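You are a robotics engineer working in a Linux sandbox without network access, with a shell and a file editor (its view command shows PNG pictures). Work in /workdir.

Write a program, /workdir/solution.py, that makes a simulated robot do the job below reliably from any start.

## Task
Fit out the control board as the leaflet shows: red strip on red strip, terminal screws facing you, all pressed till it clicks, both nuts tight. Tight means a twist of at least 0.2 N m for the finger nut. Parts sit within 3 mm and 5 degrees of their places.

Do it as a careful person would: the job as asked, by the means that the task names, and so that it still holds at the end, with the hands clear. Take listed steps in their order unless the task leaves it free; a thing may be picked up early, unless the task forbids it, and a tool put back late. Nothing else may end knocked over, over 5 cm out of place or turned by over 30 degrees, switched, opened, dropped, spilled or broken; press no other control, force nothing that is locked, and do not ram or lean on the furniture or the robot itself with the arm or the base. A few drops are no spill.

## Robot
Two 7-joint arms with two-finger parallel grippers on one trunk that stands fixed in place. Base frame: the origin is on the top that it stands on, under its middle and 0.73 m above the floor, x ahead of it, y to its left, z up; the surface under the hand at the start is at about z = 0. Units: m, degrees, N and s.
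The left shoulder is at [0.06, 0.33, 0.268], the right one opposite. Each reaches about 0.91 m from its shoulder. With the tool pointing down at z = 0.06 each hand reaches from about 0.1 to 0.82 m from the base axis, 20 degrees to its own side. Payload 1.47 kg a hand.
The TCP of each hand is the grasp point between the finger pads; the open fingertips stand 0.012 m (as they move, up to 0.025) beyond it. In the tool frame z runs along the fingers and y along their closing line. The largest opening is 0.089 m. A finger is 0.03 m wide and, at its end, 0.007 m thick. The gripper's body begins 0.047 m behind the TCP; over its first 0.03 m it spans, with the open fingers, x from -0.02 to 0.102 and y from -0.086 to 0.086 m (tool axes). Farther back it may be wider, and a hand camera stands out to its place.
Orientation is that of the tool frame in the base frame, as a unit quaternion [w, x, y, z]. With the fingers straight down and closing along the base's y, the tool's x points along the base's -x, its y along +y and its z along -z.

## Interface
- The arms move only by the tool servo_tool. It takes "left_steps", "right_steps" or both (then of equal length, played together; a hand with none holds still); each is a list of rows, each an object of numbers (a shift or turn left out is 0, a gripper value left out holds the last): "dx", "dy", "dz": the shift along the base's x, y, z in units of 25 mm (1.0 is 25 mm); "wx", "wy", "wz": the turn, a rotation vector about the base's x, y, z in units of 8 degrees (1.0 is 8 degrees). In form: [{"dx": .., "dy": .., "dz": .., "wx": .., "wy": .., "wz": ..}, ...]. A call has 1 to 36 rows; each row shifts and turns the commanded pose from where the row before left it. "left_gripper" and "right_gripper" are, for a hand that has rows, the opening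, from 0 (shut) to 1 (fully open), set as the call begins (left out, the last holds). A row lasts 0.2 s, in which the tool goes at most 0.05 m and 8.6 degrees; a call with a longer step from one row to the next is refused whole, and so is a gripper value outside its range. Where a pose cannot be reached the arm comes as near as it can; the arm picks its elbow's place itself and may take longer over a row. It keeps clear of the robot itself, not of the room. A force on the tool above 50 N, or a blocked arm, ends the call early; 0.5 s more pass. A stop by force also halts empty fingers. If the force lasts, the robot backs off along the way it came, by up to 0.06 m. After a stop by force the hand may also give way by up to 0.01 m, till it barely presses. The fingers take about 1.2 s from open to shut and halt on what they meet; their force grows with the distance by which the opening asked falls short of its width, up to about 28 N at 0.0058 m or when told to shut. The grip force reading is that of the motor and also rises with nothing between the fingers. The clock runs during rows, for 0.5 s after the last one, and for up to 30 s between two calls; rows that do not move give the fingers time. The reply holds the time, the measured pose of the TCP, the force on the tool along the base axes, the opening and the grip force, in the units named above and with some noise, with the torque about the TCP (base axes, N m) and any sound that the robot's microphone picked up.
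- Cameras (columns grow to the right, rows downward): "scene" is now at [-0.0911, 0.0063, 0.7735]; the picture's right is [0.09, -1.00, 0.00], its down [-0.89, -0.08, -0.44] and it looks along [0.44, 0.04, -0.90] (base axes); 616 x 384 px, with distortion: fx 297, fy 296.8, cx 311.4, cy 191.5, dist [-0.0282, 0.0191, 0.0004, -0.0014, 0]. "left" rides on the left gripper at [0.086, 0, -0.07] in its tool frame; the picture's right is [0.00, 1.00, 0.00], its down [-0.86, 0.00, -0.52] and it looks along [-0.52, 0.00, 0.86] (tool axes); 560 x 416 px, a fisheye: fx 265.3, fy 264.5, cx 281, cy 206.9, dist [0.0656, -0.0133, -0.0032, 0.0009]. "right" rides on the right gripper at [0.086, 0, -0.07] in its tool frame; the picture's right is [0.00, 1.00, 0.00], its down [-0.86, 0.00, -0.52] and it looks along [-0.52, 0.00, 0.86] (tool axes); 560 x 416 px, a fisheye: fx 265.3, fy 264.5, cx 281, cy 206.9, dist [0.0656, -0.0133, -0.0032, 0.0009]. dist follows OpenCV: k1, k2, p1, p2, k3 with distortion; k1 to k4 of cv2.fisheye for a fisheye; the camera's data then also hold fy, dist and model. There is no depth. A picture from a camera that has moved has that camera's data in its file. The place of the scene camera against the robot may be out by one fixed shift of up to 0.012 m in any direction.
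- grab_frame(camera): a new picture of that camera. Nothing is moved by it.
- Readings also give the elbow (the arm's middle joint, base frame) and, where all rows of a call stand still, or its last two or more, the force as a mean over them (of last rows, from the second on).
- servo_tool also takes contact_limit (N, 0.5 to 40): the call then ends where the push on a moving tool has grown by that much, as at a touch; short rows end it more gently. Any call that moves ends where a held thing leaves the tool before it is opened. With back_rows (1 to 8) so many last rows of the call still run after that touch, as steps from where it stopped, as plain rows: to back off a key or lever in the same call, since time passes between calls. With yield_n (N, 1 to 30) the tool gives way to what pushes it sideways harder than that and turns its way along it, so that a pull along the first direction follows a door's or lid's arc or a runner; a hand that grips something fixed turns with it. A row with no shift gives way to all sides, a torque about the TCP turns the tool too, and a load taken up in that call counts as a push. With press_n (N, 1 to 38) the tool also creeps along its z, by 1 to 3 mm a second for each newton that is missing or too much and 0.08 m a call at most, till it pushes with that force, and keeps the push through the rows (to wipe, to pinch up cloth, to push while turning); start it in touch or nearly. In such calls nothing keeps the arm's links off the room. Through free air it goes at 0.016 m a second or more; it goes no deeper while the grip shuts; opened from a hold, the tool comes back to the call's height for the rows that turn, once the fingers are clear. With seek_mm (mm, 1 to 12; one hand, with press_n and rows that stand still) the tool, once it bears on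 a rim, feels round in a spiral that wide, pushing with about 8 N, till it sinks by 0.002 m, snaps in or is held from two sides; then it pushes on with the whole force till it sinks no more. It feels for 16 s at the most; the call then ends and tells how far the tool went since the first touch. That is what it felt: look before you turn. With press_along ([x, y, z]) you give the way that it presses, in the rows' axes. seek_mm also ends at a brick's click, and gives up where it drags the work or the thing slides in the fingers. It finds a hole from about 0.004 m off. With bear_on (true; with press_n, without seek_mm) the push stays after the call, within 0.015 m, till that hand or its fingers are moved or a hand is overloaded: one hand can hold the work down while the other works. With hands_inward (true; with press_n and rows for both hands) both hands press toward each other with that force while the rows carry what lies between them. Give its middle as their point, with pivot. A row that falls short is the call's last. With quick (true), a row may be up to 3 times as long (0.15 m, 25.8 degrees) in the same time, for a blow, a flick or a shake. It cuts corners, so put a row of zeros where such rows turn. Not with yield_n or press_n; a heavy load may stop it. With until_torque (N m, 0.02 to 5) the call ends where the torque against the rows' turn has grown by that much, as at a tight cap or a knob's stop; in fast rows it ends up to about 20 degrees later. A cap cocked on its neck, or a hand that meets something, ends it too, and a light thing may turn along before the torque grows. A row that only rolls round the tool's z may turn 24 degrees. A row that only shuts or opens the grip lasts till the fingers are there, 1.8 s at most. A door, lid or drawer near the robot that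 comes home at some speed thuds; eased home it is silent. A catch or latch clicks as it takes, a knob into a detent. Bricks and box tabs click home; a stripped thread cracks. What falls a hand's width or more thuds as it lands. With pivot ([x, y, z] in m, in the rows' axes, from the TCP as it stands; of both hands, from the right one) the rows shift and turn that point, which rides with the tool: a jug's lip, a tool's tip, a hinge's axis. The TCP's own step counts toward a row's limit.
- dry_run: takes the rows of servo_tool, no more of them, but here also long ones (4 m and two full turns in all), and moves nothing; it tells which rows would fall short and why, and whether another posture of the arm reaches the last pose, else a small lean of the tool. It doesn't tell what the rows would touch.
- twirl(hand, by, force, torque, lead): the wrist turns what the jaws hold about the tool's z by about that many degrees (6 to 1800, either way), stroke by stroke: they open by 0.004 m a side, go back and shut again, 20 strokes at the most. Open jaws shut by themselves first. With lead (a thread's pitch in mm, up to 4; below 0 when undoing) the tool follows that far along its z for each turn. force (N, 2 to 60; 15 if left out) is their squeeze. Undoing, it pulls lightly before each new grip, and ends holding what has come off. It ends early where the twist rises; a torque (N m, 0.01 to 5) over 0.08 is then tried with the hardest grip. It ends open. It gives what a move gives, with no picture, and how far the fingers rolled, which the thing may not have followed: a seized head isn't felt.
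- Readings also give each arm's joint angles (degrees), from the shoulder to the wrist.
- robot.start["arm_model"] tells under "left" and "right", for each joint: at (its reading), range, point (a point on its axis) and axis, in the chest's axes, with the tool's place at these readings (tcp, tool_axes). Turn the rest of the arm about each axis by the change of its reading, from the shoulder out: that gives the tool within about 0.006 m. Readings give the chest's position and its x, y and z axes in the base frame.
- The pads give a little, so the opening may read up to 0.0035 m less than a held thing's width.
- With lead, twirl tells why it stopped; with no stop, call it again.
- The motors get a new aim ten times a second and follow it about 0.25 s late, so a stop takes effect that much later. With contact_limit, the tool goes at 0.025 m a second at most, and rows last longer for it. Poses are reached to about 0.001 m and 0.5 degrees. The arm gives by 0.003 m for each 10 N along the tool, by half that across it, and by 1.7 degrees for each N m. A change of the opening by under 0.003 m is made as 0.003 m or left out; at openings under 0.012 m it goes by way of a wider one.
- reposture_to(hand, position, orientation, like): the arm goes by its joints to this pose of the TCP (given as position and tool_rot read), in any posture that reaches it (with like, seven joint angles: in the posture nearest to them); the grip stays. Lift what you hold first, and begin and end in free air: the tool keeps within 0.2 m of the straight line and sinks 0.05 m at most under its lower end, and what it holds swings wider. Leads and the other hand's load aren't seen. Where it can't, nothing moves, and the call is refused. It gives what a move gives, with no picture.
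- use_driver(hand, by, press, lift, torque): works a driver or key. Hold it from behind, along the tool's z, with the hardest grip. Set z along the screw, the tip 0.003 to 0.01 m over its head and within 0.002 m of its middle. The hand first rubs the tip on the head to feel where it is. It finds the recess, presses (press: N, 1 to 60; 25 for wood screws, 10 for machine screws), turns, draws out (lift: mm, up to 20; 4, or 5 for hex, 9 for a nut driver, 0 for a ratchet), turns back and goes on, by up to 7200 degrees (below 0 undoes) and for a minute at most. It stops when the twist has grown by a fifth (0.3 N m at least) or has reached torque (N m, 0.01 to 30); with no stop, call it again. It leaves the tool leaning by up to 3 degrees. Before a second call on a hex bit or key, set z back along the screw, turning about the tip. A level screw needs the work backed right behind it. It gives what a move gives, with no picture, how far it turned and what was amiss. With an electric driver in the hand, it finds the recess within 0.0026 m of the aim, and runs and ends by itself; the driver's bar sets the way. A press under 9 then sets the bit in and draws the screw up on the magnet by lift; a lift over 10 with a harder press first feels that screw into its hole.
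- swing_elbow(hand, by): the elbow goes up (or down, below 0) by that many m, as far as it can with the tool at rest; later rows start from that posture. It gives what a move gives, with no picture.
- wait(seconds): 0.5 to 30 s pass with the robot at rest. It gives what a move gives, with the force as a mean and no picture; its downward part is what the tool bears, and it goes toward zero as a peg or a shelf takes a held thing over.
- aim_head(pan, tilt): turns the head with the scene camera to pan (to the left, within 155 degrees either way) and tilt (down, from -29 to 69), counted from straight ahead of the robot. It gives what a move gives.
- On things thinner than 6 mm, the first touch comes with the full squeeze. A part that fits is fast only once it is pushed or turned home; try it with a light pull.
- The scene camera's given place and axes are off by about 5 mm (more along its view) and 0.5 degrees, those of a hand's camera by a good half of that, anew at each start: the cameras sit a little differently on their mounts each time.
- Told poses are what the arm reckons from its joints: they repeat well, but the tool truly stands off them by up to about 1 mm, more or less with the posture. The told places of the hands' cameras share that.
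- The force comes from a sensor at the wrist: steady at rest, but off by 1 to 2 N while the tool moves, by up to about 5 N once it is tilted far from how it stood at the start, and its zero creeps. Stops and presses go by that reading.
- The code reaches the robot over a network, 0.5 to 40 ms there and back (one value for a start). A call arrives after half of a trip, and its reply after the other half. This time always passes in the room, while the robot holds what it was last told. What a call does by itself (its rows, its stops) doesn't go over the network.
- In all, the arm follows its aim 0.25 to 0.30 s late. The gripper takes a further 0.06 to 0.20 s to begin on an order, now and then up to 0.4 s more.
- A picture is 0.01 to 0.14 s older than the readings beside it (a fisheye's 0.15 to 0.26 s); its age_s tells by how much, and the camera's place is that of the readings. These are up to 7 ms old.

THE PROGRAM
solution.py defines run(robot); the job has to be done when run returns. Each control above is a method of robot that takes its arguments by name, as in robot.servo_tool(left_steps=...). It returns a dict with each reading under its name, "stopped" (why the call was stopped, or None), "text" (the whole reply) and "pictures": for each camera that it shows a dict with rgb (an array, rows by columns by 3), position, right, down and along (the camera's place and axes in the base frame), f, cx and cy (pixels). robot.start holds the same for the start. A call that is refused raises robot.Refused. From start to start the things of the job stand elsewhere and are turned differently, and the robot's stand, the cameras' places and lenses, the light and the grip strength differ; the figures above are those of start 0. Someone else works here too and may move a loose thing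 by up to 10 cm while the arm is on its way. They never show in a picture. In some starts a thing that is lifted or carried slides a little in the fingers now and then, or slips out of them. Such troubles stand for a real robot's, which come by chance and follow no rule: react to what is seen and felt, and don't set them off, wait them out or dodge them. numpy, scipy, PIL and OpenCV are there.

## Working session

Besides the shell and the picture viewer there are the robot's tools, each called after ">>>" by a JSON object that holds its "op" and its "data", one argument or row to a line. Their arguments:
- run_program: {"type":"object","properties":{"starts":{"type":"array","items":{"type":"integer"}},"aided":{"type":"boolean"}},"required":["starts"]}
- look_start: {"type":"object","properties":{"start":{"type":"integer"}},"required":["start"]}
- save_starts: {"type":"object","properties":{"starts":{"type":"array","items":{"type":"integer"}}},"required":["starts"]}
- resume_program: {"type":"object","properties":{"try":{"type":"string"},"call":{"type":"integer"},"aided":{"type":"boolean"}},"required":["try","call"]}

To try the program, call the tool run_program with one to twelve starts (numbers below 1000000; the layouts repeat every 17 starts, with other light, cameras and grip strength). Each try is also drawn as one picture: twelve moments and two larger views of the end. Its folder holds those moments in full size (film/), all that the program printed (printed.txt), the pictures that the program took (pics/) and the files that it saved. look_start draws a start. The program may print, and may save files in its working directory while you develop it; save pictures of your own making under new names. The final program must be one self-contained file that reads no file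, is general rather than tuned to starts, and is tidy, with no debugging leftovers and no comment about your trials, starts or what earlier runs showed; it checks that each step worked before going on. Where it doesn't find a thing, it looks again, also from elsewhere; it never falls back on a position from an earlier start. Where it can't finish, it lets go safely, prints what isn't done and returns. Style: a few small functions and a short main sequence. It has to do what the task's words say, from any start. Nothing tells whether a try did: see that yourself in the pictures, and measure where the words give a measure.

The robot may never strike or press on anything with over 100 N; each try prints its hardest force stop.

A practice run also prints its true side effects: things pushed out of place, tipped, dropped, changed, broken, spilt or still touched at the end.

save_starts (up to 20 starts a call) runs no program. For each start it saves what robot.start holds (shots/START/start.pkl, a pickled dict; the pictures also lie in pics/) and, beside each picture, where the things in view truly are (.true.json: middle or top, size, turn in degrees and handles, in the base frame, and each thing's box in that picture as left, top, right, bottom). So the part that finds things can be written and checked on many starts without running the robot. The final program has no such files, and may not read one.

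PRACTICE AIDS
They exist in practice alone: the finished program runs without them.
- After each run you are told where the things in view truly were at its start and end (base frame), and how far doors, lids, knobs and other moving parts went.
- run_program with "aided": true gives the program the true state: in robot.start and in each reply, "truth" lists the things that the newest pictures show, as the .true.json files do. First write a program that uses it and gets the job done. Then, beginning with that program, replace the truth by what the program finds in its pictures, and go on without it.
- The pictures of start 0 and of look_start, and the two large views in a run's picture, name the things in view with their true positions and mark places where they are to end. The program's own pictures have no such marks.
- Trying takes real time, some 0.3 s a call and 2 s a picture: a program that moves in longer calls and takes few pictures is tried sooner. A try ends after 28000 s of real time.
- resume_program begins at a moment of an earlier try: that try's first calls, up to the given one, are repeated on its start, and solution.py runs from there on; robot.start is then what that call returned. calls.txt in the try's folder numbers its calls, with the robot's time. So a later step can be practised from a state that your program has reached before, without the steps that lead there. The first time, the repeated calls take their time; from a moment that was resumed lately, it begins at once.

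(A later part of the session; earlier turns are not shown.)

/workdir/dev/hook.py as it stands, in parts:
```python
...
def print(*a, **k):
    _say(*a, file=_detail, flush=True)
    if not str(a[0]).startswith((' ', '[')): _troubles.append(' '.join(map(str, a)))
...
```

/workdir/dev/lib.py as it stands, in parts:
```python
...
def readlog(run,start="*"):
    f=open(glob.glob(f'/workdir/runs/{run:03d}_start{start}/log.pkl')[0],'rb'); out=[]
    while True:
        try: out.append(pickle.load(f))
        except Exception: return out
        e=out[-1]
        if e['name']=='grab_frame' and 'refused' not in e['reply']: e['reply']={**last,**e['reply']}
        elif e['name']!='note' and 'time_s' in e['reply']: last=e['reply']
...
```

>>> {"op": "run_program", "data": {
  "starts": [0,1,2,3,4,5],
  "aided": true
}}

```text
start 0: the program ran to its end; ended at 2436 s after 1250 calls; force stops 0; side effects: none; picture: runs/018_start0/film.png
truly, at the start (base frame, m): bridge pillar middle [0.392, 0.396, 0.013], turned 100.0 degrees; bridge pillar middle [0.469, 0.136, 0.013], turned -34.0 degrees; fan bridge middle [0.341, 0.26, 0.007], turned -12.0 degrees; blue motor driver middle [0.179, 0.193, 0.007], turned 58.0 degrees; blue motor driver middle [0.443, -0.018, 0.007], turned -76.0 degrees; blue motor driver middle [0.117, -0.12, 0.007], turned 14.0 degrees; blue motor driver middle [0.28, -0.115, 0.007], turned 111.0 degrees; gold motor driver middle [0.282, -0.288, 0.007], turned 57.0 degrees; gold motor driver middle [0.146, -0.008, 0.007], turned -76.0 degrees; radio module middle [0.492, 0.085, 0.007], turned 147.0 degrees; ten amp fuse middle [0.196, -0.046, 0.002], turned -86.0 degrees; fifteen amp fuse middle [0.473, -0.211, 0.002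], turned 52.0 degrees; twenty amp fuse middle [0.219, -0.092, 0.002], turned -130.0 degrees; terminal block middle [0.437, 0.068, 0.006], turned 151.0 degrees; terminal block middle [0.213, -0.235, 0.006], turned 102.0 degrees; terminal block middle [0.191, 0.008, 0.006], turned 132.0 degrees
truly, at the end (base frame, m): bridge pillar middle [0.374, -0.026, 0.027], turned -115.0 degrees; fan bridge middle [0.374, 0.07, 0.047], turned 90.0 degrees; radio module middle [0.334, 0.028, 0.019], turned -90.0 degrees; ten amp fuse middle [0.304, 0.142, 0.021], turned 90.0 degrees; fifteen amp fuse middle [0.304, 0.116, 0.021], turned -90.0 degrees; twenty amp fuse middle [0.304, 0.09, 0.021], turned 90.0 degrees; terminal block middle [0.3, 0.056, 0.021], turned -90.0 degrees; terminal block middle [0.3, 0.0, 0.021], turned -90.0 degrees; terminal block middle [0.3, 0.028, 0.021], turned -90.0 degrees; finger nut middle [0.374, 0.166, 0.05], turned 9.0 degrees; finger nut middle [0.374, -0.026, 0.05], turned 36.0 degrees; planet gear middle [0.252, -0.392, 0.006], turned -83.0 degrees; planet gear middle [0.334, -0.392, 0.006], turned -76.0 degrees; planet gear middle [0.252, -0.474, 0.006], turned -90.0 degrees; sun gear middle [0.332, -0.474, 0.018], turned -90.0 degrees; ring gear middle [0.466, -0.425, 0.006], turned -90.0 degrees
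13 troubles; Stopped: 8 attempts at the finger nut have failed. Not fitted: finger nut. calls 1250 real 3274 cpu 366

start 1: the program ran to its end; ended at 2443 s after 1328 calls; force stops 0; side effects: none; picture: runs/018_start1/film.png
truly, at the start (base frame, m): bridge pillar middle [0.133, 0.128, 0.013], turned 15.0 degrees; bridge pillar middle [0.53, 0.229, 0.013], turned -61.0 degrees; fan bridge middle [0.305, 0.201, 0.007], turned -14.0 degrees; blue motor driver middle [0.333, -0.334, 0.007], turned 79.0 degrees; blue motor driver middle [0.223, -0.073, 0.007], turned -131.0 degrees; blue motor driver middle [0.196, 0.099, 0.007], turned 123.0 degrees; blue motor driver middle [0.12, 0.07, 0.007], turned -134.0 degrees; gold motor driver middle [0.141, -0.255, 0.007], turned 64.0 degrees; gold motor driver middle [0.178, -0.062, 0.007], turned 43.0 degrees; radio module middle [0.309, 0.346, 0.007], turned -125.0 degrees; ten amp fuse middle [0.2, -0.317, 0.002], turned 148.0 degrees; fifteen amp fuse middle [0.393, -0.191, 0.006], turned -88.0 degrees; twenty amp fuse middle [0.482, -0.306, 0.002], turned -156.0 degrees; terminal block middle [0.189, 0.001, 0.006], turned 16.0 degrees; terminal block middle [0.435, 0.086, 0.006], turned -83.0 degrees; terminal block middle [0.301, -0.22, 0.006], turned -1.0 degrees
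truly, at the end (base frame, m): bridge pillar middle [0.374, -0.076, 0.027], turned 107.0 degrees; fan bridge middle [0.374, 0.019, 0.047], turned 90.0 degrees; radio module middle [0.334, -0.022, 0.019], turned -90.0 degrees; ten amp fuse middle [0.304, 0.092, 0.021], turned 90.0 degrees; fifteen amp fuse middle [0.304, 0.066, 0.021], turned 89.0 degrees; twenty amp fuse middle [0.304, 0.04, 0.021], turned -90.0 degrees; terminal block middle [0.3, -0.05, 0.021], turned -90.0 degrees; terminal block middle [0.3, -0.022, 0.021], turned -90.0 degrees; terminal block middle [0.3, 0.006, 0.021], turned -90.0 degrees; finger nut middle [0.374, 0.116, 0.05], turned 34.0 degrees; finger nut middle [0.374, -0.076, 0.05], turned -12.0 degrees; planet gear middle [0.252, -0.442, 0.006], turned -83.0 degrees; planet gear middle [0.334, -0.442, 0.006], turned -76.0 degrees; planet gear middle [0.252, -0.524, 0.006], turned -90.0 degrees; sun gear middle [0.332, -0.524, 0.018], turned -90.0 degrees; gear drive base middle [0.325, -0.69, 0.02], turned -90.0 degrees
17 troubles; Stopped: 8 attempts at the finger nut have failed. Not fitted: finger nut. calls 1328 real 3224 cpu 390

start 2: the program ran to its end; ended at 683 s after 393 calls; force stops 0; side effects: none; picture: runs/018_start2/film.png
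truly, at the start (base frame, m): bridge pillar middle [0.186, 0.311, 0.013], turned 124.0 degrees; bridge pillar middle [0.215, -0.042, 0.013], turned -108.0 degrees; fan bridge middle [0.373, 0.216, 0.007], turned -2.0 degrees; blue motor driver middle [0.29, -0.137, 0.007], turned -38.0 degrees; blue motor driver middle [0.421, -0.019, 0.007], turned -168.0 degrees; blue motor driver middle [0.24, -0.358, 0.007], turned 176.0 degrees; blue motor driver middle [0.11, 0.032, 0.007], turned 3.0 degrees; gold motor driver middle [0.426, -0.323, 0.007], turned 139.0 degrees; gold motor driver middle [0.175, -0.177, 0.007], turned 156.0 degrees; radio module middle [0.441, 0.29, 0.007], turned -88.0 degrees; ten amp fuse middle [0.19, -0.228, 0.002], turned -167.0 degrees; fifteen amp fuse middle [0.266, -0.247, 0.002], turned -51.0 degrees; twenty amp fuse middle [0.469, 0.04, 0.002], turned -28.0 degrees; terminal block middle [0.34, 0.137, 0.006], turned -7.0 degrees; terminal block middle [0.153, -0.248, 0.006], turned -31.0 degrees; terminal block middle [0.228, 0.048, 0.006], turned 2.0 degrees
truly, at the end (base frame, m): bridge pillar middle [0.186, 0.311, 0.013], turned 124.0 degrees; bridge pillar middle [0.215, -0.042, 0.013], turned -108.0 degrees; fan bridge middle [0.373, 0.216, 0.007], turned -2.0 degrees; blue motor driver middle [0.374, 0.034, 0.024], turned -90.0 degrees; blue motor driver middle [0.374, 0.09, 0.024], turned -90.0 degrees; blue motor driver middle [0.374, 0.006, 0.024], turned -90.0 degrees; blue motor driver middle [0.374, 0.062, 0.024], turned -90.0 degrees; gold motor driver middle [0.374, -0.022, 0.024], turned -90.0 degrees; gold motor driver middle [0.374, -0.05, 0.024], turned -90.0 degrees; radio module middle [0.496, 0.281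, 0.007], turned -90.0 degrees; ten amp fuse middle [0.19, -0.228, 0.002], turned -167.0 degrees; fifteen amp fuse middle [0.266, -0.247, 0.002], turned -51.0 degrees; twenty amp fuse middle [0.469, 0.04, 0.002], turned -28.0 degrees; terminal block middle [0.34, 0.137, 0.006], turned -7.0 degrees; terminal block middle [0.153, -0.248, 0.006], turned -31.0 degrees; terminal block middle [0.228, 0.048, 0.006], turned 2.0 degrees
10 troubles; Stopped: 8 attempts at the radio module have failed. Not fitted: radio module, 10 A fuse, 15 A fuse, 20 A fuse, terminal block, terminal block, termin calls 393 real 1003 cpu 143

start 3: the program ran to its end; ended at 794 s after 468 calls; force stops 0; side effects: none; picture: runs/018_start3/film.png
truly, at the start (base frame, m): bridge pillar middle [0.136, -0.049, 0.013], turned -105.0 degrees; bridge pillar middle [0.353, 0.098, 0.013], turned -163.0 degrees; fan bridge middle [0.249, 0.172, 0.007], turned 1.0 degrees; blue motor driver middle [0.121, 0.064, 0.007], turned -66.0 degrees; blue motor driver middle [0.097, -0.021, 0.007], turned 10.0 degrees; blue motor driver middle [0.207, 0.117, 0.007], turned 81.0 degrees; blue motor driver middle [0.322, 0.052, 0.008], turned 151.0 degrees; gold motor driver middle [0.302, -0.337, 0.007], turned 174.0 degrees; gold motor driver middle [0.269, -0.395, 0.007], turned -23.0 degrees; radio module middle [0.09, 0.164, 0.007], turned 75.0 degrees; ten amp fuse middle [0.169, -0.18, 0.002], turned -8.0 degrees; fifteen amp fuse middle [0.37, -0.19, 0.002], turned 34.0 degrees; twenty amp fuse middle [0.133, -0.248, 0.002], turned -22.0 degrees; terminal block middle [0.173, -0.221, 0.006], turned -21.0 degrees; terminal block middle [0.366, -0.088, 0.006], turned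 21.0 degrees; terminal block middle [0.083, -0.135, 0.006], turned 152.0 degrees
truly, at the end (base frame, m): bridge pillar middle [0.136, -0.049, 0.013], turned -105.0 degrees; bridge pillar middle [0.353, 0.098, 0.013], turned -163.0 degrees; fan bridge middle [0.249, 0.172, 0.007], turned 1.0 degrees; blue motor driver middle [0.274, 0.012, 0.024], turned -90.0 degrees; blue motor driver middle [0.274, -0.016, 0.024], turned -90.0 degrees; blue motor driver middle [0.274, -0.044, 0.024], turned -91.0 degrees; blue motor driver middle [0.274, 0.04, 0.024], turned -90.0 degrees; gold motor driver middle [0.274, -0.1, 0.024], turned -90.0 degrees; gold motor driver middle [0.274, -0.072, 0.024], turned -90.0 degrees; radio module middle [0.09, 0.164, 0.007], turned 75.0 degrees; ten amp fuse middle [0.169, -0.18, 0.002], turned -8.0 degrees; fifteen amp fuse middle [0.37, -0.19, 0.002], turned 34.0 degrees; twenty amp fuse middle [0.133, -0.248, 0.002], turned -22.0 degrees; terminal block middle [0.173, -0.221, 0.006], turned -21.0 degrees; terminal block middle [0.366, -0.088, 0.006], turned 21.0 degrees; terminal block middle [0.083, -0.135, 0.006], turned 152.0 degrees
9 troubles; Stopped: 8 attempts at the radio module have failed. Not fitted: radio module, 10 A fuse, 15 A fuse, 20 A fuse, terminal block, terminal block, termin calls 468 real 1121 cpu 141

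start 4: the program ran to its end; ended at 1082 s after 658 calls; force stops 0; side effects: none; picture: runs/018_start4/film.png
truly, at the start (base frame, m): bridge pillar middle [0.407, 0.268, 0.013], turned 68.0 degrees; bridge pillar middle [0.437, 0.207, 0.013], turned -57.0 degrees; fan bridge middle [0.308, 0.327, 0.007], turned -4.0 degrees; blue motor driver middle [0.121, 0.109, 0.007], turned -128.0 degrees; blue motor driver middle [0.461, -0.175, 0.007], turned -89.0 degrees; blue motor driver middle [0.168, -0.195, 0.007], turned -88.0 degrees; blue motor driver middle [0.147, 0.043, 0.007], turned 103.0 degrees; gold motor driver middle [0.451, 0.144, 0.007], turned 172.0 degrees; gold motor driver middle [0.242, -0.013, 0.007], turned -51.0 degrees; radio module middle [0.173, 0.19, 0.007], turned -7.0 degrees; ten amp fuse middle [0.376, -0.057, 0.006], turned 73.0 degrees; fifteen amp fuse middle [0.185, -0.154, 0.002], turned -145.0 degrees; twenty amp fuse middle [0.075, 0.048, 0.002], turned -67.0 degrees; terminal block middle [0.206, 0.125, 0.006], turned -90.0 degrees; terminal block middle [0.449, 0.086, 0.006], turned 81.0 degrees; terminal block middle [0.41, -0.244, 0.006], turned 6.0 degrees
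truly, at the end (base frame, m): bridge pillar middle [0.407, 0.268, 0.013], turned 68.0 degrees; bridge pillar middle [0.437, 0.207, 0.013], turned -57.0 degrees; fan bridge middle [0.308, 0.327, 0.007], turned -4.0 degrees; blue motor driver middle [0.374, 0.162, 0.024], turned -90.0 degrees; blue motor driver middle [0.374, 0.19, 0.024], turned -90.0 degrees; blue motor driver middle [0.374, 0.134, 0.024], turned -90.0 degrees; blue motor driver middle [0.374, 0.106, 0.024], turned -90.0 degrees; gold motor driver middle [0.374, 0.078, 0.024], turned -90.0 degrees; gold motor driver middle [0.374, 0.05, 0.024], turned -90.0 degrees; radio module middle [0.334, 0.078, 0.019], turned -90.0 degrees; ten amp fuse middle [0.304, 0.192, 0.021], turned -90.0 degrees; fifteen amp fuse middle [0.304, 0.166, 0.021], turned 90.0 degrees; twenty amp fuse middle [0.075, 0.04, 0.002], turned -43.0 degrees; terminal block middle [0.116, 0.147, 0.006], turned -88.0 degrees; terminal block middle [0.449, 0.086, 0.006], turned 81.0 degrees; terminal block middle [0.41, -0.244, 0.006], turned 6.0 degrees
14 troubles; Stopped: 8 attempts at the 20 A fuse have failed. Not fitted: 20 A fuse, terminal block, terminal block, terminal block, pillar, pillar, fan bridge, f calls 658 real 1526 cpu 194

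start 5: the program crashed; ended at 2241 s after 1134 calls; force stops 0; side effects: none; picture: runs/018_start5/film.png
truly, at the start (base frame, m): bridge pillar middle [0.327, 0.127, 0.013], turned -144.0 degrees; bridge pillar middle [0.441, 0.328, 0.013], turned 21.0 degrees; fan bridge middle [0.257, 0.341, 0.007], turned 36.0 degrees; blue motor driver middle [0.234, -0.264, 0.007], turned -38.0 degrees; blue motor driver middle [0.254, -0.148, 0.007], turned -17.0 degrees; blue motor driver middle [0.15, 0.055, 0.007], turned -171.0 degrees; blue motor driver middle [0.135, 0.099, 0.007], turned -143.0 degrees; gold motor driver middle [0.269, -0.359, 0.007], turned 146.0 degrees; gold motor driver middle [0.41, -0.056, 0.007], turned -119.0 degrees; radio module middle [0.106, -0.067, 0.007], turned 109.0 degrees; ten amp fuse middle [0.215, -0.379, 0.002], turned 152.0 degrees; fifteen amp fuse middle [0.17, -0.106, 0.002], turned -33.0 degrees; twenty amp fuse middle [0.196, 0.134, 0.002], turned 161.0 degrees; terminal block middle [0.234, -0.212, 0.006], turned 167.0 degrees; terminal block middle [0.373, -0.033, 0.006], turned 179.0 degrees; terminal block middle [0.482, -0.311, 0.006], turned -36.0 degrees
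truly, at the end (base frame, m): bridge pillar middle [0.324, -0.125, 0.027], turned 125.0 degrees; bridge pillar middle [0.324, 0.066, 0.027], turned 6.0 degrees; fan bridge middle [0.324, -0.03, 0.047], turned 90.0 degrees; blue motor driver middle [0.324, 0.012, 0.024], turned -90.0 degrees; blue motor driver middle [0.324, -0.044, 0.024], turned -90.0 degrees; blue motor driver middle [0.324, -0.016, 0.024], turned -90.0 degrees; blue motor driver middle [0.324, 0.04, 0.024], turned -90.0 degrees; gold motor driver middle [0.324, -0.072, 0.024], turned -90.0 degrees; gold motor driver middle [0.324, -0.1, 0.024], turned -90.0 degrees; radio module middle [0.284, -0.072, 0.019], turned -90.0 degrees; ten amp fuse middle [0.254, 0.042, 0.021], turned -91.0 degrees; fifteen amp fuse middle [0.254, 0.016, 0.021], turned 90.0 degrees; twenty amp fuse middle [0.254, -0.01, 0.021], turned -91.0 degrees; terminal block middle [0.25, -0.1, 0.021], turned -90.0 degrees; terminal block middle [0.25, -0.072, 0.021], turned -90.0 degrees; terminal block middle [0.25, -0.044, 0.021], turned -90.0 degrees
8 troubles; finger nut: the nut does not come tight: the twist at the wrist rose to the torque asked for calls 1134 real 3136 cpu 312
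Traceback (most recent call last):
  File "solution.py", line 1826, in run
    try: _run(robot)
         ~~~~^^^^^^^
  File "solution.py", line 1704, in run
    persist(bench, steps[0])
    ~~~~~~~^^^^^^^^^^^^^^^^^
  File "solution.py", line 1799, in g
    try: out = f(*a, **k); ok = True; return out
               ~^^^^^^^^^
  File "solution.py", line 1693, in persist
    return fit_part(bench, step)
  File "solution.py", line 1662, in fit_part
    arm = fetch(bench, step.kind, bench.board @ step.socket)
  File "solution.py", line 1530, in fetch
    arm, hold, part = aim(bench, kind, seat)
                      ~~~^^^^^^^^^^^^^^^^^^^
  File "solution.py", line 1370, in aim
    view, guesses = find(bench, kind)
                    ~~~~^^^^^^^^^^^^^
  File "solution.py", line 1220, in find
    guesses = identify(bench, [view], guesses_at(bench, view, point, kind))
                                      ~~~~~~~~~~^^^^^^^^^^^^^^^^^^^^^^^^^^
  File "solution.py", line 1186, in guesses_at
    found = [(search(patch, kind.shape, poses_at(bench, kind, point, [rest], 5 if kind is BRIDGE else 20),
              ~~~~~~~~~~~~~~~~~~~~~~~~~~~~~~~~~~~~~~~~~~~~~~~~~~~~~~~~~~~~~~~~~~~~~~~~~~~~~~~~~~~~~~~~~~~~
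IndexError: list index out of range
```

```bash
cd /workdir/runs; cut -c1-150 018_start0/detail.txt
```

```text
[s0] call 71 t=121 real=187 cpu=24
   take 82 blue driver [ 280. -115.    7.] left pass pitch 0
   gauge 95 left [-1.3 -0.   1.6  0.4  0.3  0.4]
   gauge 102 right [ 0.1 -0.   0.6 -0.  -0.  -0. ]
   track 106 [ 0.7 -0.  -0.2] match 0.77
   enter 106 right ok pecks 4 [ 0.4 -0.6  3.8] tool[-0.4 -0.5] F[0. 3. 2.] o10.0
   finish 118 ok calls 3 [ 0.1 -0.4  2.5] tool[-0.  -0.3] F[2. 1. 2.] o10.0
[s1] call 124 t=206 real=304 cpu=35
   take 133 blue driver [ 117. -119.    8.] left pass pitch 0
   gauge 144 left [-0.8 -0.   0.  -0.6 -0.5 -0.3]
   gauge 151 right [-0.1 -0.   1.3 -0.  -0.5  0. ]
   track 157 [-0.3 -0.3  0.1] match 0.74
   enter 157 right ok pecks 2 [-0.5 -0.1  2.4] tool[-0.5  0.1] F[-1.  0. -0.] o10.0
   finish 163 ok calls 3 [-0.4 -0.1 -0.8] tool[-0.4  0.1] F[2. 2. 2.] o10.0
[s2] call 169 t=284 real=407 cpu=46
   take 175 blue driver [179. 192.   8.] right pass pitch 0
   gauge 185 right [-0.3  0.5  0.5  0.   0.9 -0.8]
   gauge 192 left [-0.9 -0.  -0.3 -0.  -0.1 -0. ]
   track 198 [-0.   0.5 -0.1] match 0.76
   enter 198 left ok pecks 1 [-0.4  0.2  2.6] tool[-0.4 -0.2] F[-0. -1. -0.] o10.0
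   finish 201 ok calls 3 [-0.5 -0.  -0.1] tool[-0.5  0. ] F[ 2. -2.  1.] o10.0
[s3] call 207 t=345 real=498 cpu=55
   take 214 blue driver [443. -18.   8.] left pass pitch 0
   gauge 225 left [ 0.7 -0.  -0.5  0.3  1.  -0.5]
   gauge 232 right [-0.3 -0.   0.2  0.   0.   0. ]
   track 237 [-0.2 -0.5  0.1] match 0.76
   enter 237 right ok pecks 1 [-0.4 -0.6  2.4] tool[-0.4  0.6] F[-0.  0.  0.] o10.0
   finish 240 ok calls 3 [-0.6 -0.8  0. ] tool[-0.6  0.8] F[0. 0. 3.] o10.0
[s4] call 246 t=409 real=579 cpu=65
   take 256 gold driver [ 281. -288.    7.] left pass pitch 0
   gauge 270 left [-1.6 -0.1  0.8  0.6  1.5  1.1]
   gauge 277 right [-0.2  0.   0.4  0.   0.4 -0. ]
   track 280 [-0.3  0.4  0. ] match 0.78
   enter 280 right ok pecks 4 [ 0.4 -0.7  3.7] tool[-0.5 -0.7] F[0. 3. 1.] o10.0
   finish 292 ok calls 3 [ 0.3 -0.4  0.2] tool[-0.3 -0.4] F[2. 2. 0.] o10.0
[s5] call 297 t=493 real=712 cpu=74
   take 306 gold driver [146.  -8.   7.] left move pitch -12
   take 320 gold driver [205.  75.   8.] left pass pitch 0
   gauge 332 left [-0.3 -0.1  0.1  0.3  0.6 -0.4]
   gauge 339 right [ 0.  -0.  -0.1 -0.   0.3  0. ]
   track 345 [-0.2 -0.1 -0.1] match 0.78
   enter 345 right FAIL pecks 13 [-1.1  0.1  8.7] tool[1.  0.1] F[ 1. -2.  2.] o10.0
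gold driver: the gold driver does not go into its place
   take 398 gold driver [ 282. -180.   12.] right fit pitch 0
   track 405 [-0.   0.3  0.1] match 0.78
   enter 405 right ok pecks 2 [ 0.3 -0.   3.7] tool[-0.3 -0. ] F[3. 0. 1.] o10.0
   finish 411 ok calls 3 [ 0.6 -0.4 -0.1] tool[-0.6 -0.4] F[2. 2. 1.] o10.0
[s6] call 416 t=681 real=952 cpu=95
   take 423 radio module [492.  85.   7.] right move pitch -12
   take 442 radio module [296. -90.   7.] left fit pitch 0
   track 449 [ 0.3  0.6 -0.1] match 0.81
   enter 449 left ok pecks 1 [ 0.4 -0.4  5.3] tool[-0.4 -0.3] F[-1.  2.  6.] o20.4
   finish 452 ok calls 3 [-0.3 -0.4 -0. ] tool[ 0.3 -0.4] F[ 2. -2.  1.] o20.4
[s7] call 458 t=763 real=1059 cpu=110
   take 464 10 A fuse [196. -46.   2.] left pass pitch 0
   gauge 476 left [-1.7  0.1  0.5  0.1  0.4 -0.7]
   gauge 483 right [ 0.   0.   0.6  0.   0.1 -0. ]
10 A fuse: the right hand was stopped: stopped (right hand): the held thing left the tool; the commanded pose is now the measured one
   take 532 10 A fuse [297. 127.  17.] left move pitch -31
   take 547 10 A fuse [ 295. -105.    2.] left pass pitch 0
   gauge 559 left [-1.1 -0.1  0.6 -0.3 -2.8  0.5]
   gauge 566 right [-0.6 -0.   0.8 -0.   0.3 -0. ]
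   track 571 [ 0.3 -1.  -0. ] match 0.72
   enter 571 right ok pecks 1 [0.3 0.2 4.9] tool[ 0.2 -0.2] F[-0. -3.  6.] o5.2
   finish 574 ok calls 3 [ 0.1 -0.1 -1. ] tool[0.1 0.1] F[2. 1. 3.] o5.2
[s8] call 580 t=972 real=1367 cpu=141
   take 586 15 A fuse [ 473. -211.    2.] right pass pitch 0
   gauge 598 right [-0.8  0.  -0.4 -0.4  1.2  0.6]
   gauge 605 left [-1.   0.   1.2 -0.   0.4  0. ]
   track 608 [-0.   0.6 -0. ] match 0.72
   enter 608 left ok pecks 1 [0.4 0.1 4.5] tool[ 0.4 -0.1] F[-2.  2.  6.] o5.2
   finish 611 ok calls 4 [-1.2  0.1 -2. ] tool[-1.2 -0.1] F[ 2. -2.  2.] o5.2
[s9] call 618 t=1034 real=1470 cpu=152
   take 624 20 A fuse [219. -93.   2.] left pass pitch 0
   gauge 634 left [-0.6  0.1  1.5 -0.6  4.3 -0.3]
   gauge 641 right [0.2 0.  0.4 0.  0.4 0. ]
   track 645 [-0.5 -0.5  0.1] match 0.72
   enter 645 right ok pecks 1 [0.4 0.3 4.9] tool[ 0.3 -0.3] F[ 1. -0.  5.] o5.2
   finish 648 ok calls 3 [ 0.8 -0.3 -1.1] tool[0.8 0.3] F[0. 0. 4.] o5.2
[s10] call 653 t=1094 real=1561 cpu=162
   take 659 terminal block [437.  67.   6.] right pass pitch 0
terminal block: the right fingers shut to 0.0 mm, not to 15.0 mm
   take 676 terminal block [ 214. -235.    6.] left pass pitch 12
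terminal block: the left hand was stopped: stopped (left hand): the held thing left the tool; the commanded pose is now the measured one
   take 723 terminal block [434.  16.   7.] left move pitch 25
   take 739 terminal block [265. -90.   6.] left pass pitch 0
   gauge 752 left [-0.4  0.  -0.2 -1.   1.5 -0.1]
   gauge 759 right [-0.5  0.   0.4  0.   1.3  0. ]
   track 762 [0.1 0.2 0. ] match 0.75
   enter 762 right ok pecks 1 [-0.  -0.3  3.7] tool[-0.4 -0. ] F[1. 0. 0.] o12.6
   finish 765 ok calls 3 [ 0.6 -0.3  0.2] tool[-0.3  0.6] F[3. 1. 2.] o12.6
[s11] call 770 t=1292 real=1850 cpu=194
   take 776 terminal block [191.   8.   6.] right pass pitch 0
   gauge 786 right [-0.4  0.4 -0.2  0.   0.4  0.2]
   gauge 793 left [-0.9 -0.  -0.2 -0.  -1.4 -0. ]
   track 799 [ 0.4  0.7 -0. ] match 0.8
   enter 799 left ok pecks 1 [1.  0.  3.5] tool[-1.  0.] F[2. 0. 0.] o15.2
   finish 802 ok calls 3 [ 0.8  0.4 -0.8] tool[-0.8  0.4] F[-1. -2.  3.] o15.2
[s12] call 807 t=1350 real=1939 cpu=202
   take 813 terminal block [ 326. -230.    7.] right pass pitch -22
   gauge 823 right [-0.8  0.4  0.7 -0.3  5.2  0.2]
   gauge 830 left [-0.2 -0.   0.3 -0.   0.2  0. ]
   track 833 [-0.3 -0.1 -0.1] match 0.74
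   enter 833 left ok pecks 7 [-0.8  0.7  3.5] tool[-0.7  0.8] F[0. 0. 0.] o12.6
   finish 854 ok calls 2 [-0.2  0.4  0.2] tool[-0.4  0.2] F[-0.  1.  3.] o12.6
[s13] call 858 t=1426 real=2045 cpu=209
   take 865 pillar [391. 397.  13.] left fit pitch 0
   track 872 [-0.2 -0.2 -0.1] match 0.73
   enter 872 left ok pecks 2 [-0.5 -0.1 34.3] tool[-0.5 -0.1] F[-0.  0. -0.] o14.1
   finish 878 ok calls 3 [-1.7  0.  -0. ] tool[-1.7  0. ] F[0. 0. 0.] o14.1
[s14] call 883 t=1471 real=2104 cpu=218
   take 895 pillar [470. 136.  15.] right fit pitch 0
   track 902 [-0.5 -0.7 -0.1] match 0.73
   enter 902 right ok pecks 1 [ 0.6  0.7 34.8] tool[ 1.1 -0.5] F[3. 0. 1.] o14.1
   finish 905 ok calls 3 [1.2 0.4 1.8] tool[ 1.2 -0.4] F[ 0. -0.  1.] o14.1
[s15] call 910 t=1523 real=2172 cpu=232
   take 917 fan bridge [341. 260.   7.] right fit pitch 0
   track 924 [ 0.8 -0.3  0.2] match 0.77
   enter 924 right ok pecks 1 [-0.3  0.4  8.6] tool[ 0.4 -0.5] F[ 1.  0. -0.] o42.2
   finish 927 ok calls 3 [-0.7 -0.4  0.1] tool[-0.4 -0.7] F[1. 0. 1.] o42.2
[s16] call 932 t=1564 real=2225 cpu=241
   take 938 finger nut [397. 344.   7.] left fit pitch 0
   track 947 [-0.6  0.7 -0.1] match 0.77
   enter 947 left ok pecks 1 [0.5 0.  6.1] tool[ 0.2 -0.5] F[-0.  1.  3.] o25.9
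   finish 950 ok calls 6 [ 0.3  0.5 -1.2] tool[-0.2 -0.6] F[-0.  0. -0.] o38.9
[s17] call 958 t=1770 real=2472 cpu=251
   take 963 finger nut [466. 425.   7.] left fit pitch 0
   track 971 [ 0.2 -0.2 -0.4] match 0.72
   enter 971 left ok pecks 1 [0.4 0.5 7.1] tool[ 0.3 -0.7] F[0. 3. 4.] o25.9
   finish 974 FAIL calls 6 None
finger nut: the nut does not come tight: the twist at the wrist rose to the torque asked for
finger nut: the finger nut is no longer where it was seen
finger nut: the finger nut is no longer where it was seen
finger nut: the finger nut is no longer where it was seen
finger nut: the finger nut is no longer where it was seen
finger nut: the finger nut is no longer where it was seen
finger nut: no hand can get hold of the finger nut
finger nut: no hand can get hold of the finger nut
Stopped: 8 attempts at the finger nut have failed. Not fitted: finger nut.
[END] calls 1250 real 3274 cpu 366
```

```bash
cd /workdir/runs; for s in 1 2 3 4 5; do echo == $s; grep -v '^ ' 018_start$s/detail.txt | awk '/^\[/{l=$1" "$3; next} {print l" "$0}' | cut -c1-150 | uniq -c; done
```

```text
== 1
      1 [s7] 353 10 A fuse: the left hand fell short: out of reach
      2 [s7] 353 10 A fuse: the right hand finds no clear way
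      2 [s7] 353 10 A fuse: the left hand fell short: out of reach
      2 [s16] 889 finger nut: the right hand fell short: out of reach
      1 [s16] 889 finger nut: the left hand finds no clear way
      1 [s17] 1009 finger nut: the nut does not come tight: it turns too hard, or the strokes slip, at about 0.27 N m
      4 [s17] 1009 finger nut: the finger nut is no longer where it was seen
      3 [s17] 1009 finger nut: no hand can get hold of the finger nut
      1 [s17] 1009 Stopped: 8 attempts at the finger nut have failed. Not fitted: finger nut.
== 2
      1 [s5] 294 gold driver: the left hand fell short: out of reach
      8 [s6] 362 radio module: no hand can get hold of the radio module
      1 [s6] 362 Stopped: 8 attempts at the radio module have failed. Not fitted: radio module, 10 A fuse, 15 A fuse, 20 A fuse, terminal block, terminal bloc
== 3
      8 [s6] 417 radio module: no hand can get hold of the radio module
      1 [s6] 417 Stopped: 8 attempts at the radio module have failed. Not fitted: radio module, 10 A fuse, 15 A fuse, 20 A fuse, terminal block, terminal bloc
== 4
      1 [s1] 111 blue driver: the fingers met something on their way to the blue driver
      3 [s6] 367 radio module: the right hand fell short: out of reach
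      1 [s6] 367 radio module: the radio module does not click
      1 [s9] 611 20 A fuse: the right fingers shut to 12.4 mm, not to 24.7 mm
      7 [s9] 611 20 A fuse: no hand can get hold of the 20 A fuse
      1 [s9] 611 Stopped: 8 attempts at the 20 A fuse have failed. Not fitted: 20 A fuse, terminal block, terminal block, terminal block, pillar, pillar, fan 
== 5
      1 [s1] 112 blue driver: the right hand was stopped: stopped (right hand): the held thing left the tool; the commanded pose is now the measured one
      1 [s1] 112 blue driver: the left hand fell short: out of reach
      1 [s3] 256 blue driver: the right fingers shut to 0.0 mm, not to 26.5 mm
      1 [s3] 256 blue driver: the left fingers shut to 0.0 mm, not to 26.5 mm
      1 [s3] 256 blue driver: the right hand fell short: stopped in row 4 (right hand): the held thing left the tool; the commanded pose is now the measured o
      1 [s6] 494 radio module: the right hand fell short: stopped in row 4 (right hand): the held thing left the tool; the commanded pose is now the measured 
      1 [s9] 687 20 A fuse: the right hand was stopped: stopped (right hand): the held thing left the tool; the commanded pose is now the measured one
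      1 [s17] 1044 finger nut: the nut does not come tight: the twist at the wrist rose to the torque asked for
```

```bash
cd /workdir/dev; export OMP_NUM_THREADS=1 OPENBLAS_NUM_THREADS=1; cat calls.py; cat > /tmp/n.py <<'EOF'
exec(open('/workdir/dev/lib.py').read())
for st in (0,1,5):
    log=readlog(18,st)
    for e in log:
        if e['name']!='note' and 'screw_home' in e['stack']:
            r=e['reply']; sd='left' if 'left_steps' in e['args'] or e['args'].get('hand')=='left' else 'right'
            t=r['text'].splitlines()
            print(st,e['n'],e['name'],sd,(np.array(r[sd+'_position'])*1000).round(1),r[sd+'_ft_force'],round(r[sd+'_opening']*1000,1), '|'.join(l for l in t if not l.startswith(('left_','right_','time','chest','head')))[:220] if e['name']=='twirl' else '')
EOF
python3 /tmp/n.py
```

```text
from lib import *
log=readlog(int(sys.argv[1]),sys.argv[2]); a,b=int(sys.argv[3]),int(sys.argv[4])
for e in log:
    if e['name']!='note' and a<=e['n']<=b:
        r=e['reply']; A=e['args']; sd=A.get('hand') or A.get('camera') or ('left' if 'left_steps' in A else 'right')
        st=[s for s in e['stack'] if s not in('call','servo','<module>','run','_run_code','_run_module_code','run_path','picture','_run_module_as_main')]
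        if 'refused' in r: print(e['n'],e['name'],r); continue
        if sd=='scene' or 'time_s' not in r: continue
        print(e['n'],f"{r['time_s']:.1f}",sd[0],'<'.join(st[:3]),len(A.get(sd+'_steps',[])),(np.array(r[sd+'_position'])*1000).round(1),np.round(r.get(sd+'_mean force',r[sd+'_ft_force']),1),round(r[sd+'_opening']*1000,1),(r.get('stopped') or '')[:40],r.get('sound',''))
        if len(sys.argv)>5: print(r['text'])
0 951 servo_tool left [373.9 166.9  78.8] [-2.6, 1.9, 6.3] 25.9 
0 952 servo_tool left [374.3 166.2  78.7] [0.5, -0.9, 3.5] 25.9 
0 953 servo_tool left [374.4 166.1  78.7] [-0.5, 0.4, 2.6] 25.9 
0 954 twirl left [374.5 166.3  76. ] [-0.3, 0.6, -0.4] 38.9 fingers rolled: 720.0|strokes: 6
0 955 twirl left [374.5 166.5  73.5] [0.1, 0.4, -0.5] 38.9 fingers rolled: 720.0|strokes: 6
0 956 twirl left [374.4 166.7  71.5] [-0.5, 0.2, -0.3] 38.9 fingers rolled: 634.0|strokes: 6|stopped: the twist at the wrist rose to the torque asked for
0 975 servo_tool left [373.8 -26.1  80. ] [1.8, -0.3, 2.8] 25.9 
0 976 servo_tool left [373.4 -25.5  79.5] [1.6, -0.9, 2.7] 25.9 
0 977 servo_tool left [373.4 -25.5  79.5] [0.9, 0.4, 0.2] 25.9 
0 978 twirl left [373.5 -25.6  77.9] [-0.1, 0.3, -0.6] 38.9 fingers rolled: 720.0|strokes: 6
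0 979 twirl left [373.  -26.3  76.6] [0.2, 0.3, -0.4] 38.9 fingers rolled: 720.0|strokes: 6
0 980 twirl left [372.7 -25.8  76.3] [0.3, 0.3, -0.2] 38.9 fingers rolled: 640.0|strokes: 6|stopped: the twist at the wrist rose to the torque asked for
1 1002 servo_tool right [374.7 115.9  78.3] [0.8, 1.5, 2.9] 26.0 
1 1003 servo_tool right [374.5 115.6  77.9] [-0.4, 0.7, 4.1] 26.0 
1 1004 servo_tool right [374.5 115.6  78. ] [0.9, 1.0, 0.5] 26.0 
1 1005 twirl right [373.9 115.5  75.5] [0.1, 0.0, 0.0] 38.7 fingers rolled: 720.0|strokes: 6
1 1006 twirl right [373.9 115.5  73.1] [0.1, 0.0, -0.2] 38.7 fingers rolled: 720.0|strokes: 6
1 1007 twirl right [374.  115.   71.7] [0.1, -0.1, -0.1] 38.7 fingers rolled: 630.0|strokes: 6|stopped: the twist at the wrist rose to the torque asked for
1 1090 servo_tool right [374.5 -77.2  78.7] [-0.5, -0.4, 3.5] 25.6 
1 1091 servo_tool right [373.1 -76.1  78.2] [-3.5, 1.3, 5.9] 25.6 
1 1092 servo_tool right [373.1 -76.1  78.2] [-0.8, 0.4, 3.3] 25.6 
1 1093 twirl right [374.  -76.6  75.8] [0.1, 0.3, -0.1] 38.7 fingers rolled: 720.0|strokes: 6
1 1094 twirl right [374.6 -76.9  73.8] [0.1, 0.4, 0.1] 38.7 fingers rolled: 720.0|strokes: 6
1 1095 twirl right [373.9 -76.8  72.2] [0.5, 0.1, 0.1] 38.7 fingers rolled: 610.0|strokes: 6|stopped: it turns too hard, or the strokes slip, at about 0.27 N m
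5 1037 servo_tool right [324.2  66.3  79.4] [-1.3, -0.8, 4.0] 26.0 
5 1038 servo_tool right [324.4  66.1  79.1] [0.8, -0.7, 6.0] 26.0 
5 1039 servo_tool right [324.4  66.1  79.1] [0.3, 0.5, 1.7] 26.0 
5 1040 twirl right [324.1  66.4  77.7] [-0.2, 0.0, 1.0] 38.4 fingers rolled: 720.0|strokes: 5
5 1041 twirl right [323.9  66.8  75.7] [-0.2, -0.2, 1.1] 38.4 fingers rolled: 720.0|strokes: 5
5 1042 twirl right [324.1  66.   74.5] [0.0, -0.2, 1.0] 38.4 fingers rolled: 647.0|strokes: 6|stopped: the twist at the wrist rose to the torque asked for
5 1084 servo_tool right [ 324.3 -126.    79.5] [-0.2, -0.4, 4.2] 26.0 
5 1085 servo_tool right [ 324.  -125.9   79.2] [-1.2, 3.1, 3.6] 26.0 
5 1086 servo_tool right [ 324.  -125.9   79.2] [0.9, 1.4, -1.6] 26.0 
5 1087 twirl right [ 323.6 -125.8   76.8] [-0.3, 0.1, 0.8] 38.8 fingers rolled: 720.0|strokes: 6
5 1088 twirl right [ 323.7 -125.6   74. ] [-0.3, 0.0, 1.2] 38.8 fingers rolled: 720.0|strokes: 6
5 1089 twirl right [ 324.1 -125.7   70. ] [-0.5, 0.3, 1.1] 38.4 fingers rolled: 720.0|strokes: 6
5 1090 twirl right [ 324.3 -125.8   70.5] [-0.6, -0.2, 1.2] 38.4 fingers rolled: 154.0|strokes: 4|stopped: the twist at the wrist rose to the torque asked for
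```

```bash
cd /workdir/dev; export OMP_NUM_THREADS=1 OPENBLAS_NUM_THREADS=1; cat > short.py <<'EOF'
from lib import *
# lists glides that were repeated (fell short) and refusals
for a in sys.argv[1:]:
    run,st=map(int,a.split(':')); log=[e for e in readlog(run,st) if e['name']!='note']
    for i,e in enumerate(log):
        r=e['reply']; A=e['args']
        stk=[s for s in e['stack'] if s not in('call','servo','move','<module>','run','_run_code','_run_module_code','run_path','picture','_run_module_as_main','g')]
        if 'refused' in r: print(st,e['n'],'REF','<'.join(stk[:4]),A.get('hand'),np.round(A.get('position',0),2),np.round(A.get('like',0)),r['refused'][-70:]); continue
        if e['name']=='servo_tool':
            x=[l for l in r['text'].splitlines() if not l.startswith(('left_','right_','time','chest','head','heard','stopped'))]
            if x and stk[0]=='glide':
                sd='left' if 'left_steps' in A else 'right'
                print(st,e['n'],'<'.join(stk[:4]),sd,np.round(r[sd+'_position'],2),np.round(r[sd+'_joint angles']),'|'.join(x)[:130])
EOF
python3 short.py 18:1 | cut -c1-260 | head -50
```

```text
1 1 glide<unfold<prepare left [0.37 0.11 0.34] [  61.  -21.  -22.  118.   -8.   82. -138.] left joints allow a turn about the tool's z of: [40.0, -330.0]
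1 2 glide<unfold<prepare right [ 0.4  -0.22  0.34] [  78.  -36.  -44.  120.  -24.   88. -139.] right joints allow a turn about the tool's z of: [340.0, -80.0]
1 8 glide<travel<board_views<prepare left [0.4  0.03 0.11] [  33.    6.    9.  131.   -2.   43. -124.] left joints allow a turn about the tool's z of: [50.0, -300.0]
1 11 glide<travel<board_views<prepare left [0.36 0.07 0.11] [ 33.  -2.   8. 141.   0.  41. -67.] left joints allow a turn about the tool's z of: [110.0, -240.0]
1 14 glide<travel<board_views<prepare left [0.31 0.06 0.11] [ 43.  -7.   4. 147.   1.  41.  -0.] left joints allow a turn about the tool's z of: [180.0, -180.0]
1 17 glide<travel<board_views<prepare left [0.3  0.01 0.11] [ 42.  -2.  12. 141.   1.  42.  66.] left joints allow a turn about the tool's z of: [240.0, -110.0]
1 20 glide<travel<board_views<prepare left [ 0.33 -0.03  0.11] [ 51.   6.   2. 130.  -0.  44. 126.] left joints allow a turn about the tool's z of: [300.0, -50.0]
1 22 glide<travel<park<board_views left [ 0.33 -0.03  0.14] [ 51.   3.   2. 129.  -0.  48. 126.] left joints allow a turn about the tool's z of: [300.0, -50.0]
1 25 glide<travel<board_views<prepare right [0.39 0.01 0.11] [  36.   10.   10.  125.   -3.   45. -123.] right joints allow a turn about the tool's z of: [300.0, -50.0]
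1 28 glide<travel<board_views<prepare right [ 0.36 -0.03  0.11] [ 38.   2.   8. 136.  -1.  42. -65.] right joints allow a turn about the tool's z of: [240.0, -110.0]
1 31 glide<travel<board_views<prepare right [ 0.31 -0.02  0.11] [ 40.  -3.  11. 142.   1.  41.  -1.] right joints allow a turn about the tool's z of: [170.0, -170.0]
1 34 glide<travel<board_views<prepare right [0.29 0.03 0.11] [ 42.   2.  15. 136.  -1.  42.  66.] right joints allow a turn about the tool's z of: [100.0, -240.0]
1 37 glide<travel<board_views<prepare right [0.32 0.07 0.11] [ 54.  10.   3. 125.  -1.  44. 126.] right joints allow a turn about the tool's z of: [50.0, -310.0]
1 39 glide<travel<park<survey right [0.32 0.07 0.16] [ 53.   6.   3. 122.  -1.  52. 126.] right joints allow a turn about the tool's z of: [50.0, -300.0]
1 43 glide<travel<survey<prepare left [0.3  0.1  0.25] [ 52. -46.   2. 158. -24.  49.  56.] left joints allow a turn about the tool's z of: [260.0, -190.0]
1 46 glide<travel<survey<prepare left [0.33 0.4  0.25] [-18. -57.  -1. 161.   6.  59. -20.] left joints allow a turn about the tool's z of: [220.0, -260.0]
1 49 glide<travel<survey<prepare left [0.22 0.09 0.25] [ 46. -44.   0. 152.  15.  67. -74.] left joints allow a turn about the tool's z of: [180.0, -290.0]
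1 52 glide<travel<survey<prepare left [0.24 0.52 0.25] [-35. -49.   1. 154. -15.  71.  80.] left joints allow a turn about the tool's z of: [330.0, -170.0]
1 55 glide<travel<survey<prepare left [0.33 0.22 0.25] [ 29. -35.   0. 144. -10.  73. 108.] left joints allow a turn about the tool's z of: [360.0, -120.0]
1 59 glide<travel<survey<prepare right [ 0.3  -0.1   0.25] [ 52. -46.   2. 159. -24.  48.  56.] right joints allow a turn about the tool's z of: [190.0, -260.0]
1 62 glide<travel<survey<prepare right [ 0.33 -0.4   0.25] [-18. -57.  -1. 161.   6.  59. -20.] right joints allow a turn about the tool's z of: [260.0, -220.0]
1 65 glide<travel<survey<prepare right [ 0.22 -0.09  0.25] [ 46. -44.  -0. 152.  15.  67. -74.] right joints allow a turn about the tool's z of: [290.0, -180.0]
1 68 glide<travel<survey<prepare right [ 0.24 -0.52  0.25] [-35. -49.   1. 154. -15.  72.  80.] right joints allow a turn about the tool's z of: [170.0, -330.0]
1 71 glide<travel<survey<prepare right [ 0.33 -0.22  0.25] [ 29. -35.   0. 144. -10.  73. 108.] right joints allow a turn about the tool's z of: [120.0, -360.0]
1 74 glide<travel<close_view<find left [0.17 0.1  0.05] [  54.  -17.    0.  169.   36.   36. -126.] left joints allow a turn about the tool's z of: [50.0, -320.0]
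1 78 glide<travel<aim<fetch right [0.13 0.08 0.07] [ 80.   7.  -0. 139.  -0.  34.  35.] right joints allow a turn about the tool's z of: [140.0, -210.0]
1 80 glide<take<take<fetch right [0.13 0.08 0.05] [ 80.   8.  -0. 140.  -0.  32.  35.] right joints allow a turn about the tool's z of: [140.0, -210.0]
1 83 glide<take<take<fetch right [0.13 0.08 0.07] [ 80.   6.   0. 139.  -0.  35.  35.] right joints allow a turn about the tool's z of: [140.0, -210.0]
1 85 glide<travel<hand_over<fetch right [0.45 0.18 0.15] [ 47.  25.  -1. 106.  54.  36. 104.] right joints allow a turn about the tool's z of: [70.0, -350.0]
1 87 glide<hand_over<fetch<fit_part left [0.46 0.25 0.17] [-19.  15.   1. 125.  54.  88. -44.] left joints allow a turn about the tool's z of: [130.0, -220.0]
1 90 glide<hand_over<fetch<fit_part left [0.45 0.24 0.16] [-18.  15.   2. 127.  56.  86. -44.] left joints allow a turn about the tool's z of: [130.0, -220.0]
1 94 glide<hand_over<fetch<fit_part right [0.45 0.14 0.19] [ 46.  18.  -3. 109.  51.  41. 106.] right joints allow a turn about the tool's z of: [70.0, -350.0]
1 97 glide<travel<park<travel right [0.45 0.14 0.31] [ 46.  11.  -4. 101.  40.  53. 120.] right joints allow a turn about the tool's z of: [50.0, -300.0]
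1 101 glide<travel<line_up<fit_part left [0.37 0.09 0.1 ] [ 32.  -2.   6. 143.   0.  40.  37.] left joints allow a turn about the tool's z of: [210.0, -130.0]
1 104 glide<enter<fit_part<persist left [0.37 0.09 0.06] [ 32.   4.   6. 144.  -1.  32.  37.] left joints allow a turn about the tool's z of: [210.0, -140.0]
1 110 glide<let_go<fit_part<persist left [0.37 0.09 0.09] [ 32.  -2.   6. 144.  -0.  38.  38.] left joints allow a turn about the tool's z of: [210.0, -130.0]
1 112 glide<travel<close_view<find left [ 0.38 -0.16  0.07] [ 56.  31.   1. 101.  -1.  48.  -3.] left joints allow a turn about the tool's z of: [200.0, -210.0]
1 114 glide<travel<park<travel left [ 0.38 -0.15  0.25] [55. 20.  2. 87. -1. 73. -2.] left joints allow a turn about the tool's z of: [180.0, -180.0]
1 118 glide<travel<close_view<find right [ 0.32 -0.33  0.08] [ -1.  -8.   0. 152.  -0.  56.  -0.] right joints allow a turn about the tool's z of: [180.0, -180.0]
1 121 glide<travel<aim<fetch right [ 0.33 -0.36  0.07] [-16. -18.  -2. 166.  34.  40.  55.] right joints allow a turn about the tool's z of: [130.0, -300.0]
1 123 glide<take<take<fetch right [ 0.33 -0.36  0.06] [-15. -15.  -2. 166.  36.  38.  52.] right joints allow a turn about the tool's z of: [130.0, -300.0]
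1 126 glide<take<take<fetch right [ 0.33 -0.36  0.07] [-16. -19.  -2. 166.  33.  42.  56.] right joints allow a turn about the tool's z of: [130.0, -300.0]
1 128 glide<travel<hand_over<fetch right [ 0.37 -0.15  0.12] [  1.  -5.  -1. 158.  80.  64.  44.] right joints allow a turn about the tool's z of: [130.0, -210.0]
1 130 glide<hand_over<fetch<fit_part left [ 0.39 -0.07  0.15] [ 28.  14.   4. 129.  83.  60. -36.] left joints allow a turn about the tool's z of: [140.0, -210.0]
1 133 glide<hand_over<fetch<fit_part left [ 0.39 -0.08  0.14] [ 28.  16.   4. 128.  84.  59. -37.] left joints allow a turn about the tool's z of: [130.0, -210.0]
1 137 glide<hand_over<fetch<fit_part right [ 0.36 -0.19  0.15] [ -5. -10.  -7. 158.  69.  69.  47.] right joints allow a turn about the tool's z of: [120.0, -220.0]
1 141 glide<travel<line_up<fit_part left [0.38 0.06 0.1 ] [ 37.   1.   3. 139.  -0.  40.  41.] left joints allow a turn about the tool's z of: [210.0, -130.0]
1 144 glide<enter<fit_part<persist left [0.38 0.06 0.06] [ 37.   7.   3. 140.  -1.  33.  41.] left joints allow a turn about the tool's z of: [220.0, -140.0]
1 150 glide<let_go<fit_part<persist left [0.37 0.06 0.09] [ 37.   1.   4. 140.  -0.  38.  41.] left joints allow a turn about the tool's z of: [210.0, -130.0]
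1 151 glide<let_go<fit_part<persist left [0.37 0.06 0.09] [ 36.   2.   4. 140.   0.  38.  40.] left joints allow a turn about the tool's z of: [210.0, -130.0]Traceback (most recent call last):
  File "/workdir/dev/short.py", line 13, in <module>
    print(st,e['n'],'<'.join(stk[:4]),sd,np.round(r[sd+'_position'],2),np.round(r[sd+'_joint angles']),'|'.join(x)[:130])
    ~~~~~^^^^^^^^^^^^^^^^^^^^^^^^^^^^^^^^^^^^^^^^^^^^^^^^^^^^^^^^^^^^^^^^^^^^^^^^^^^^^^^^^^^^^^^^^^^^^^^^^^^^^^^^^^^^^^^^
BrokenPipeError: [Errno 32] Broken pipe
```

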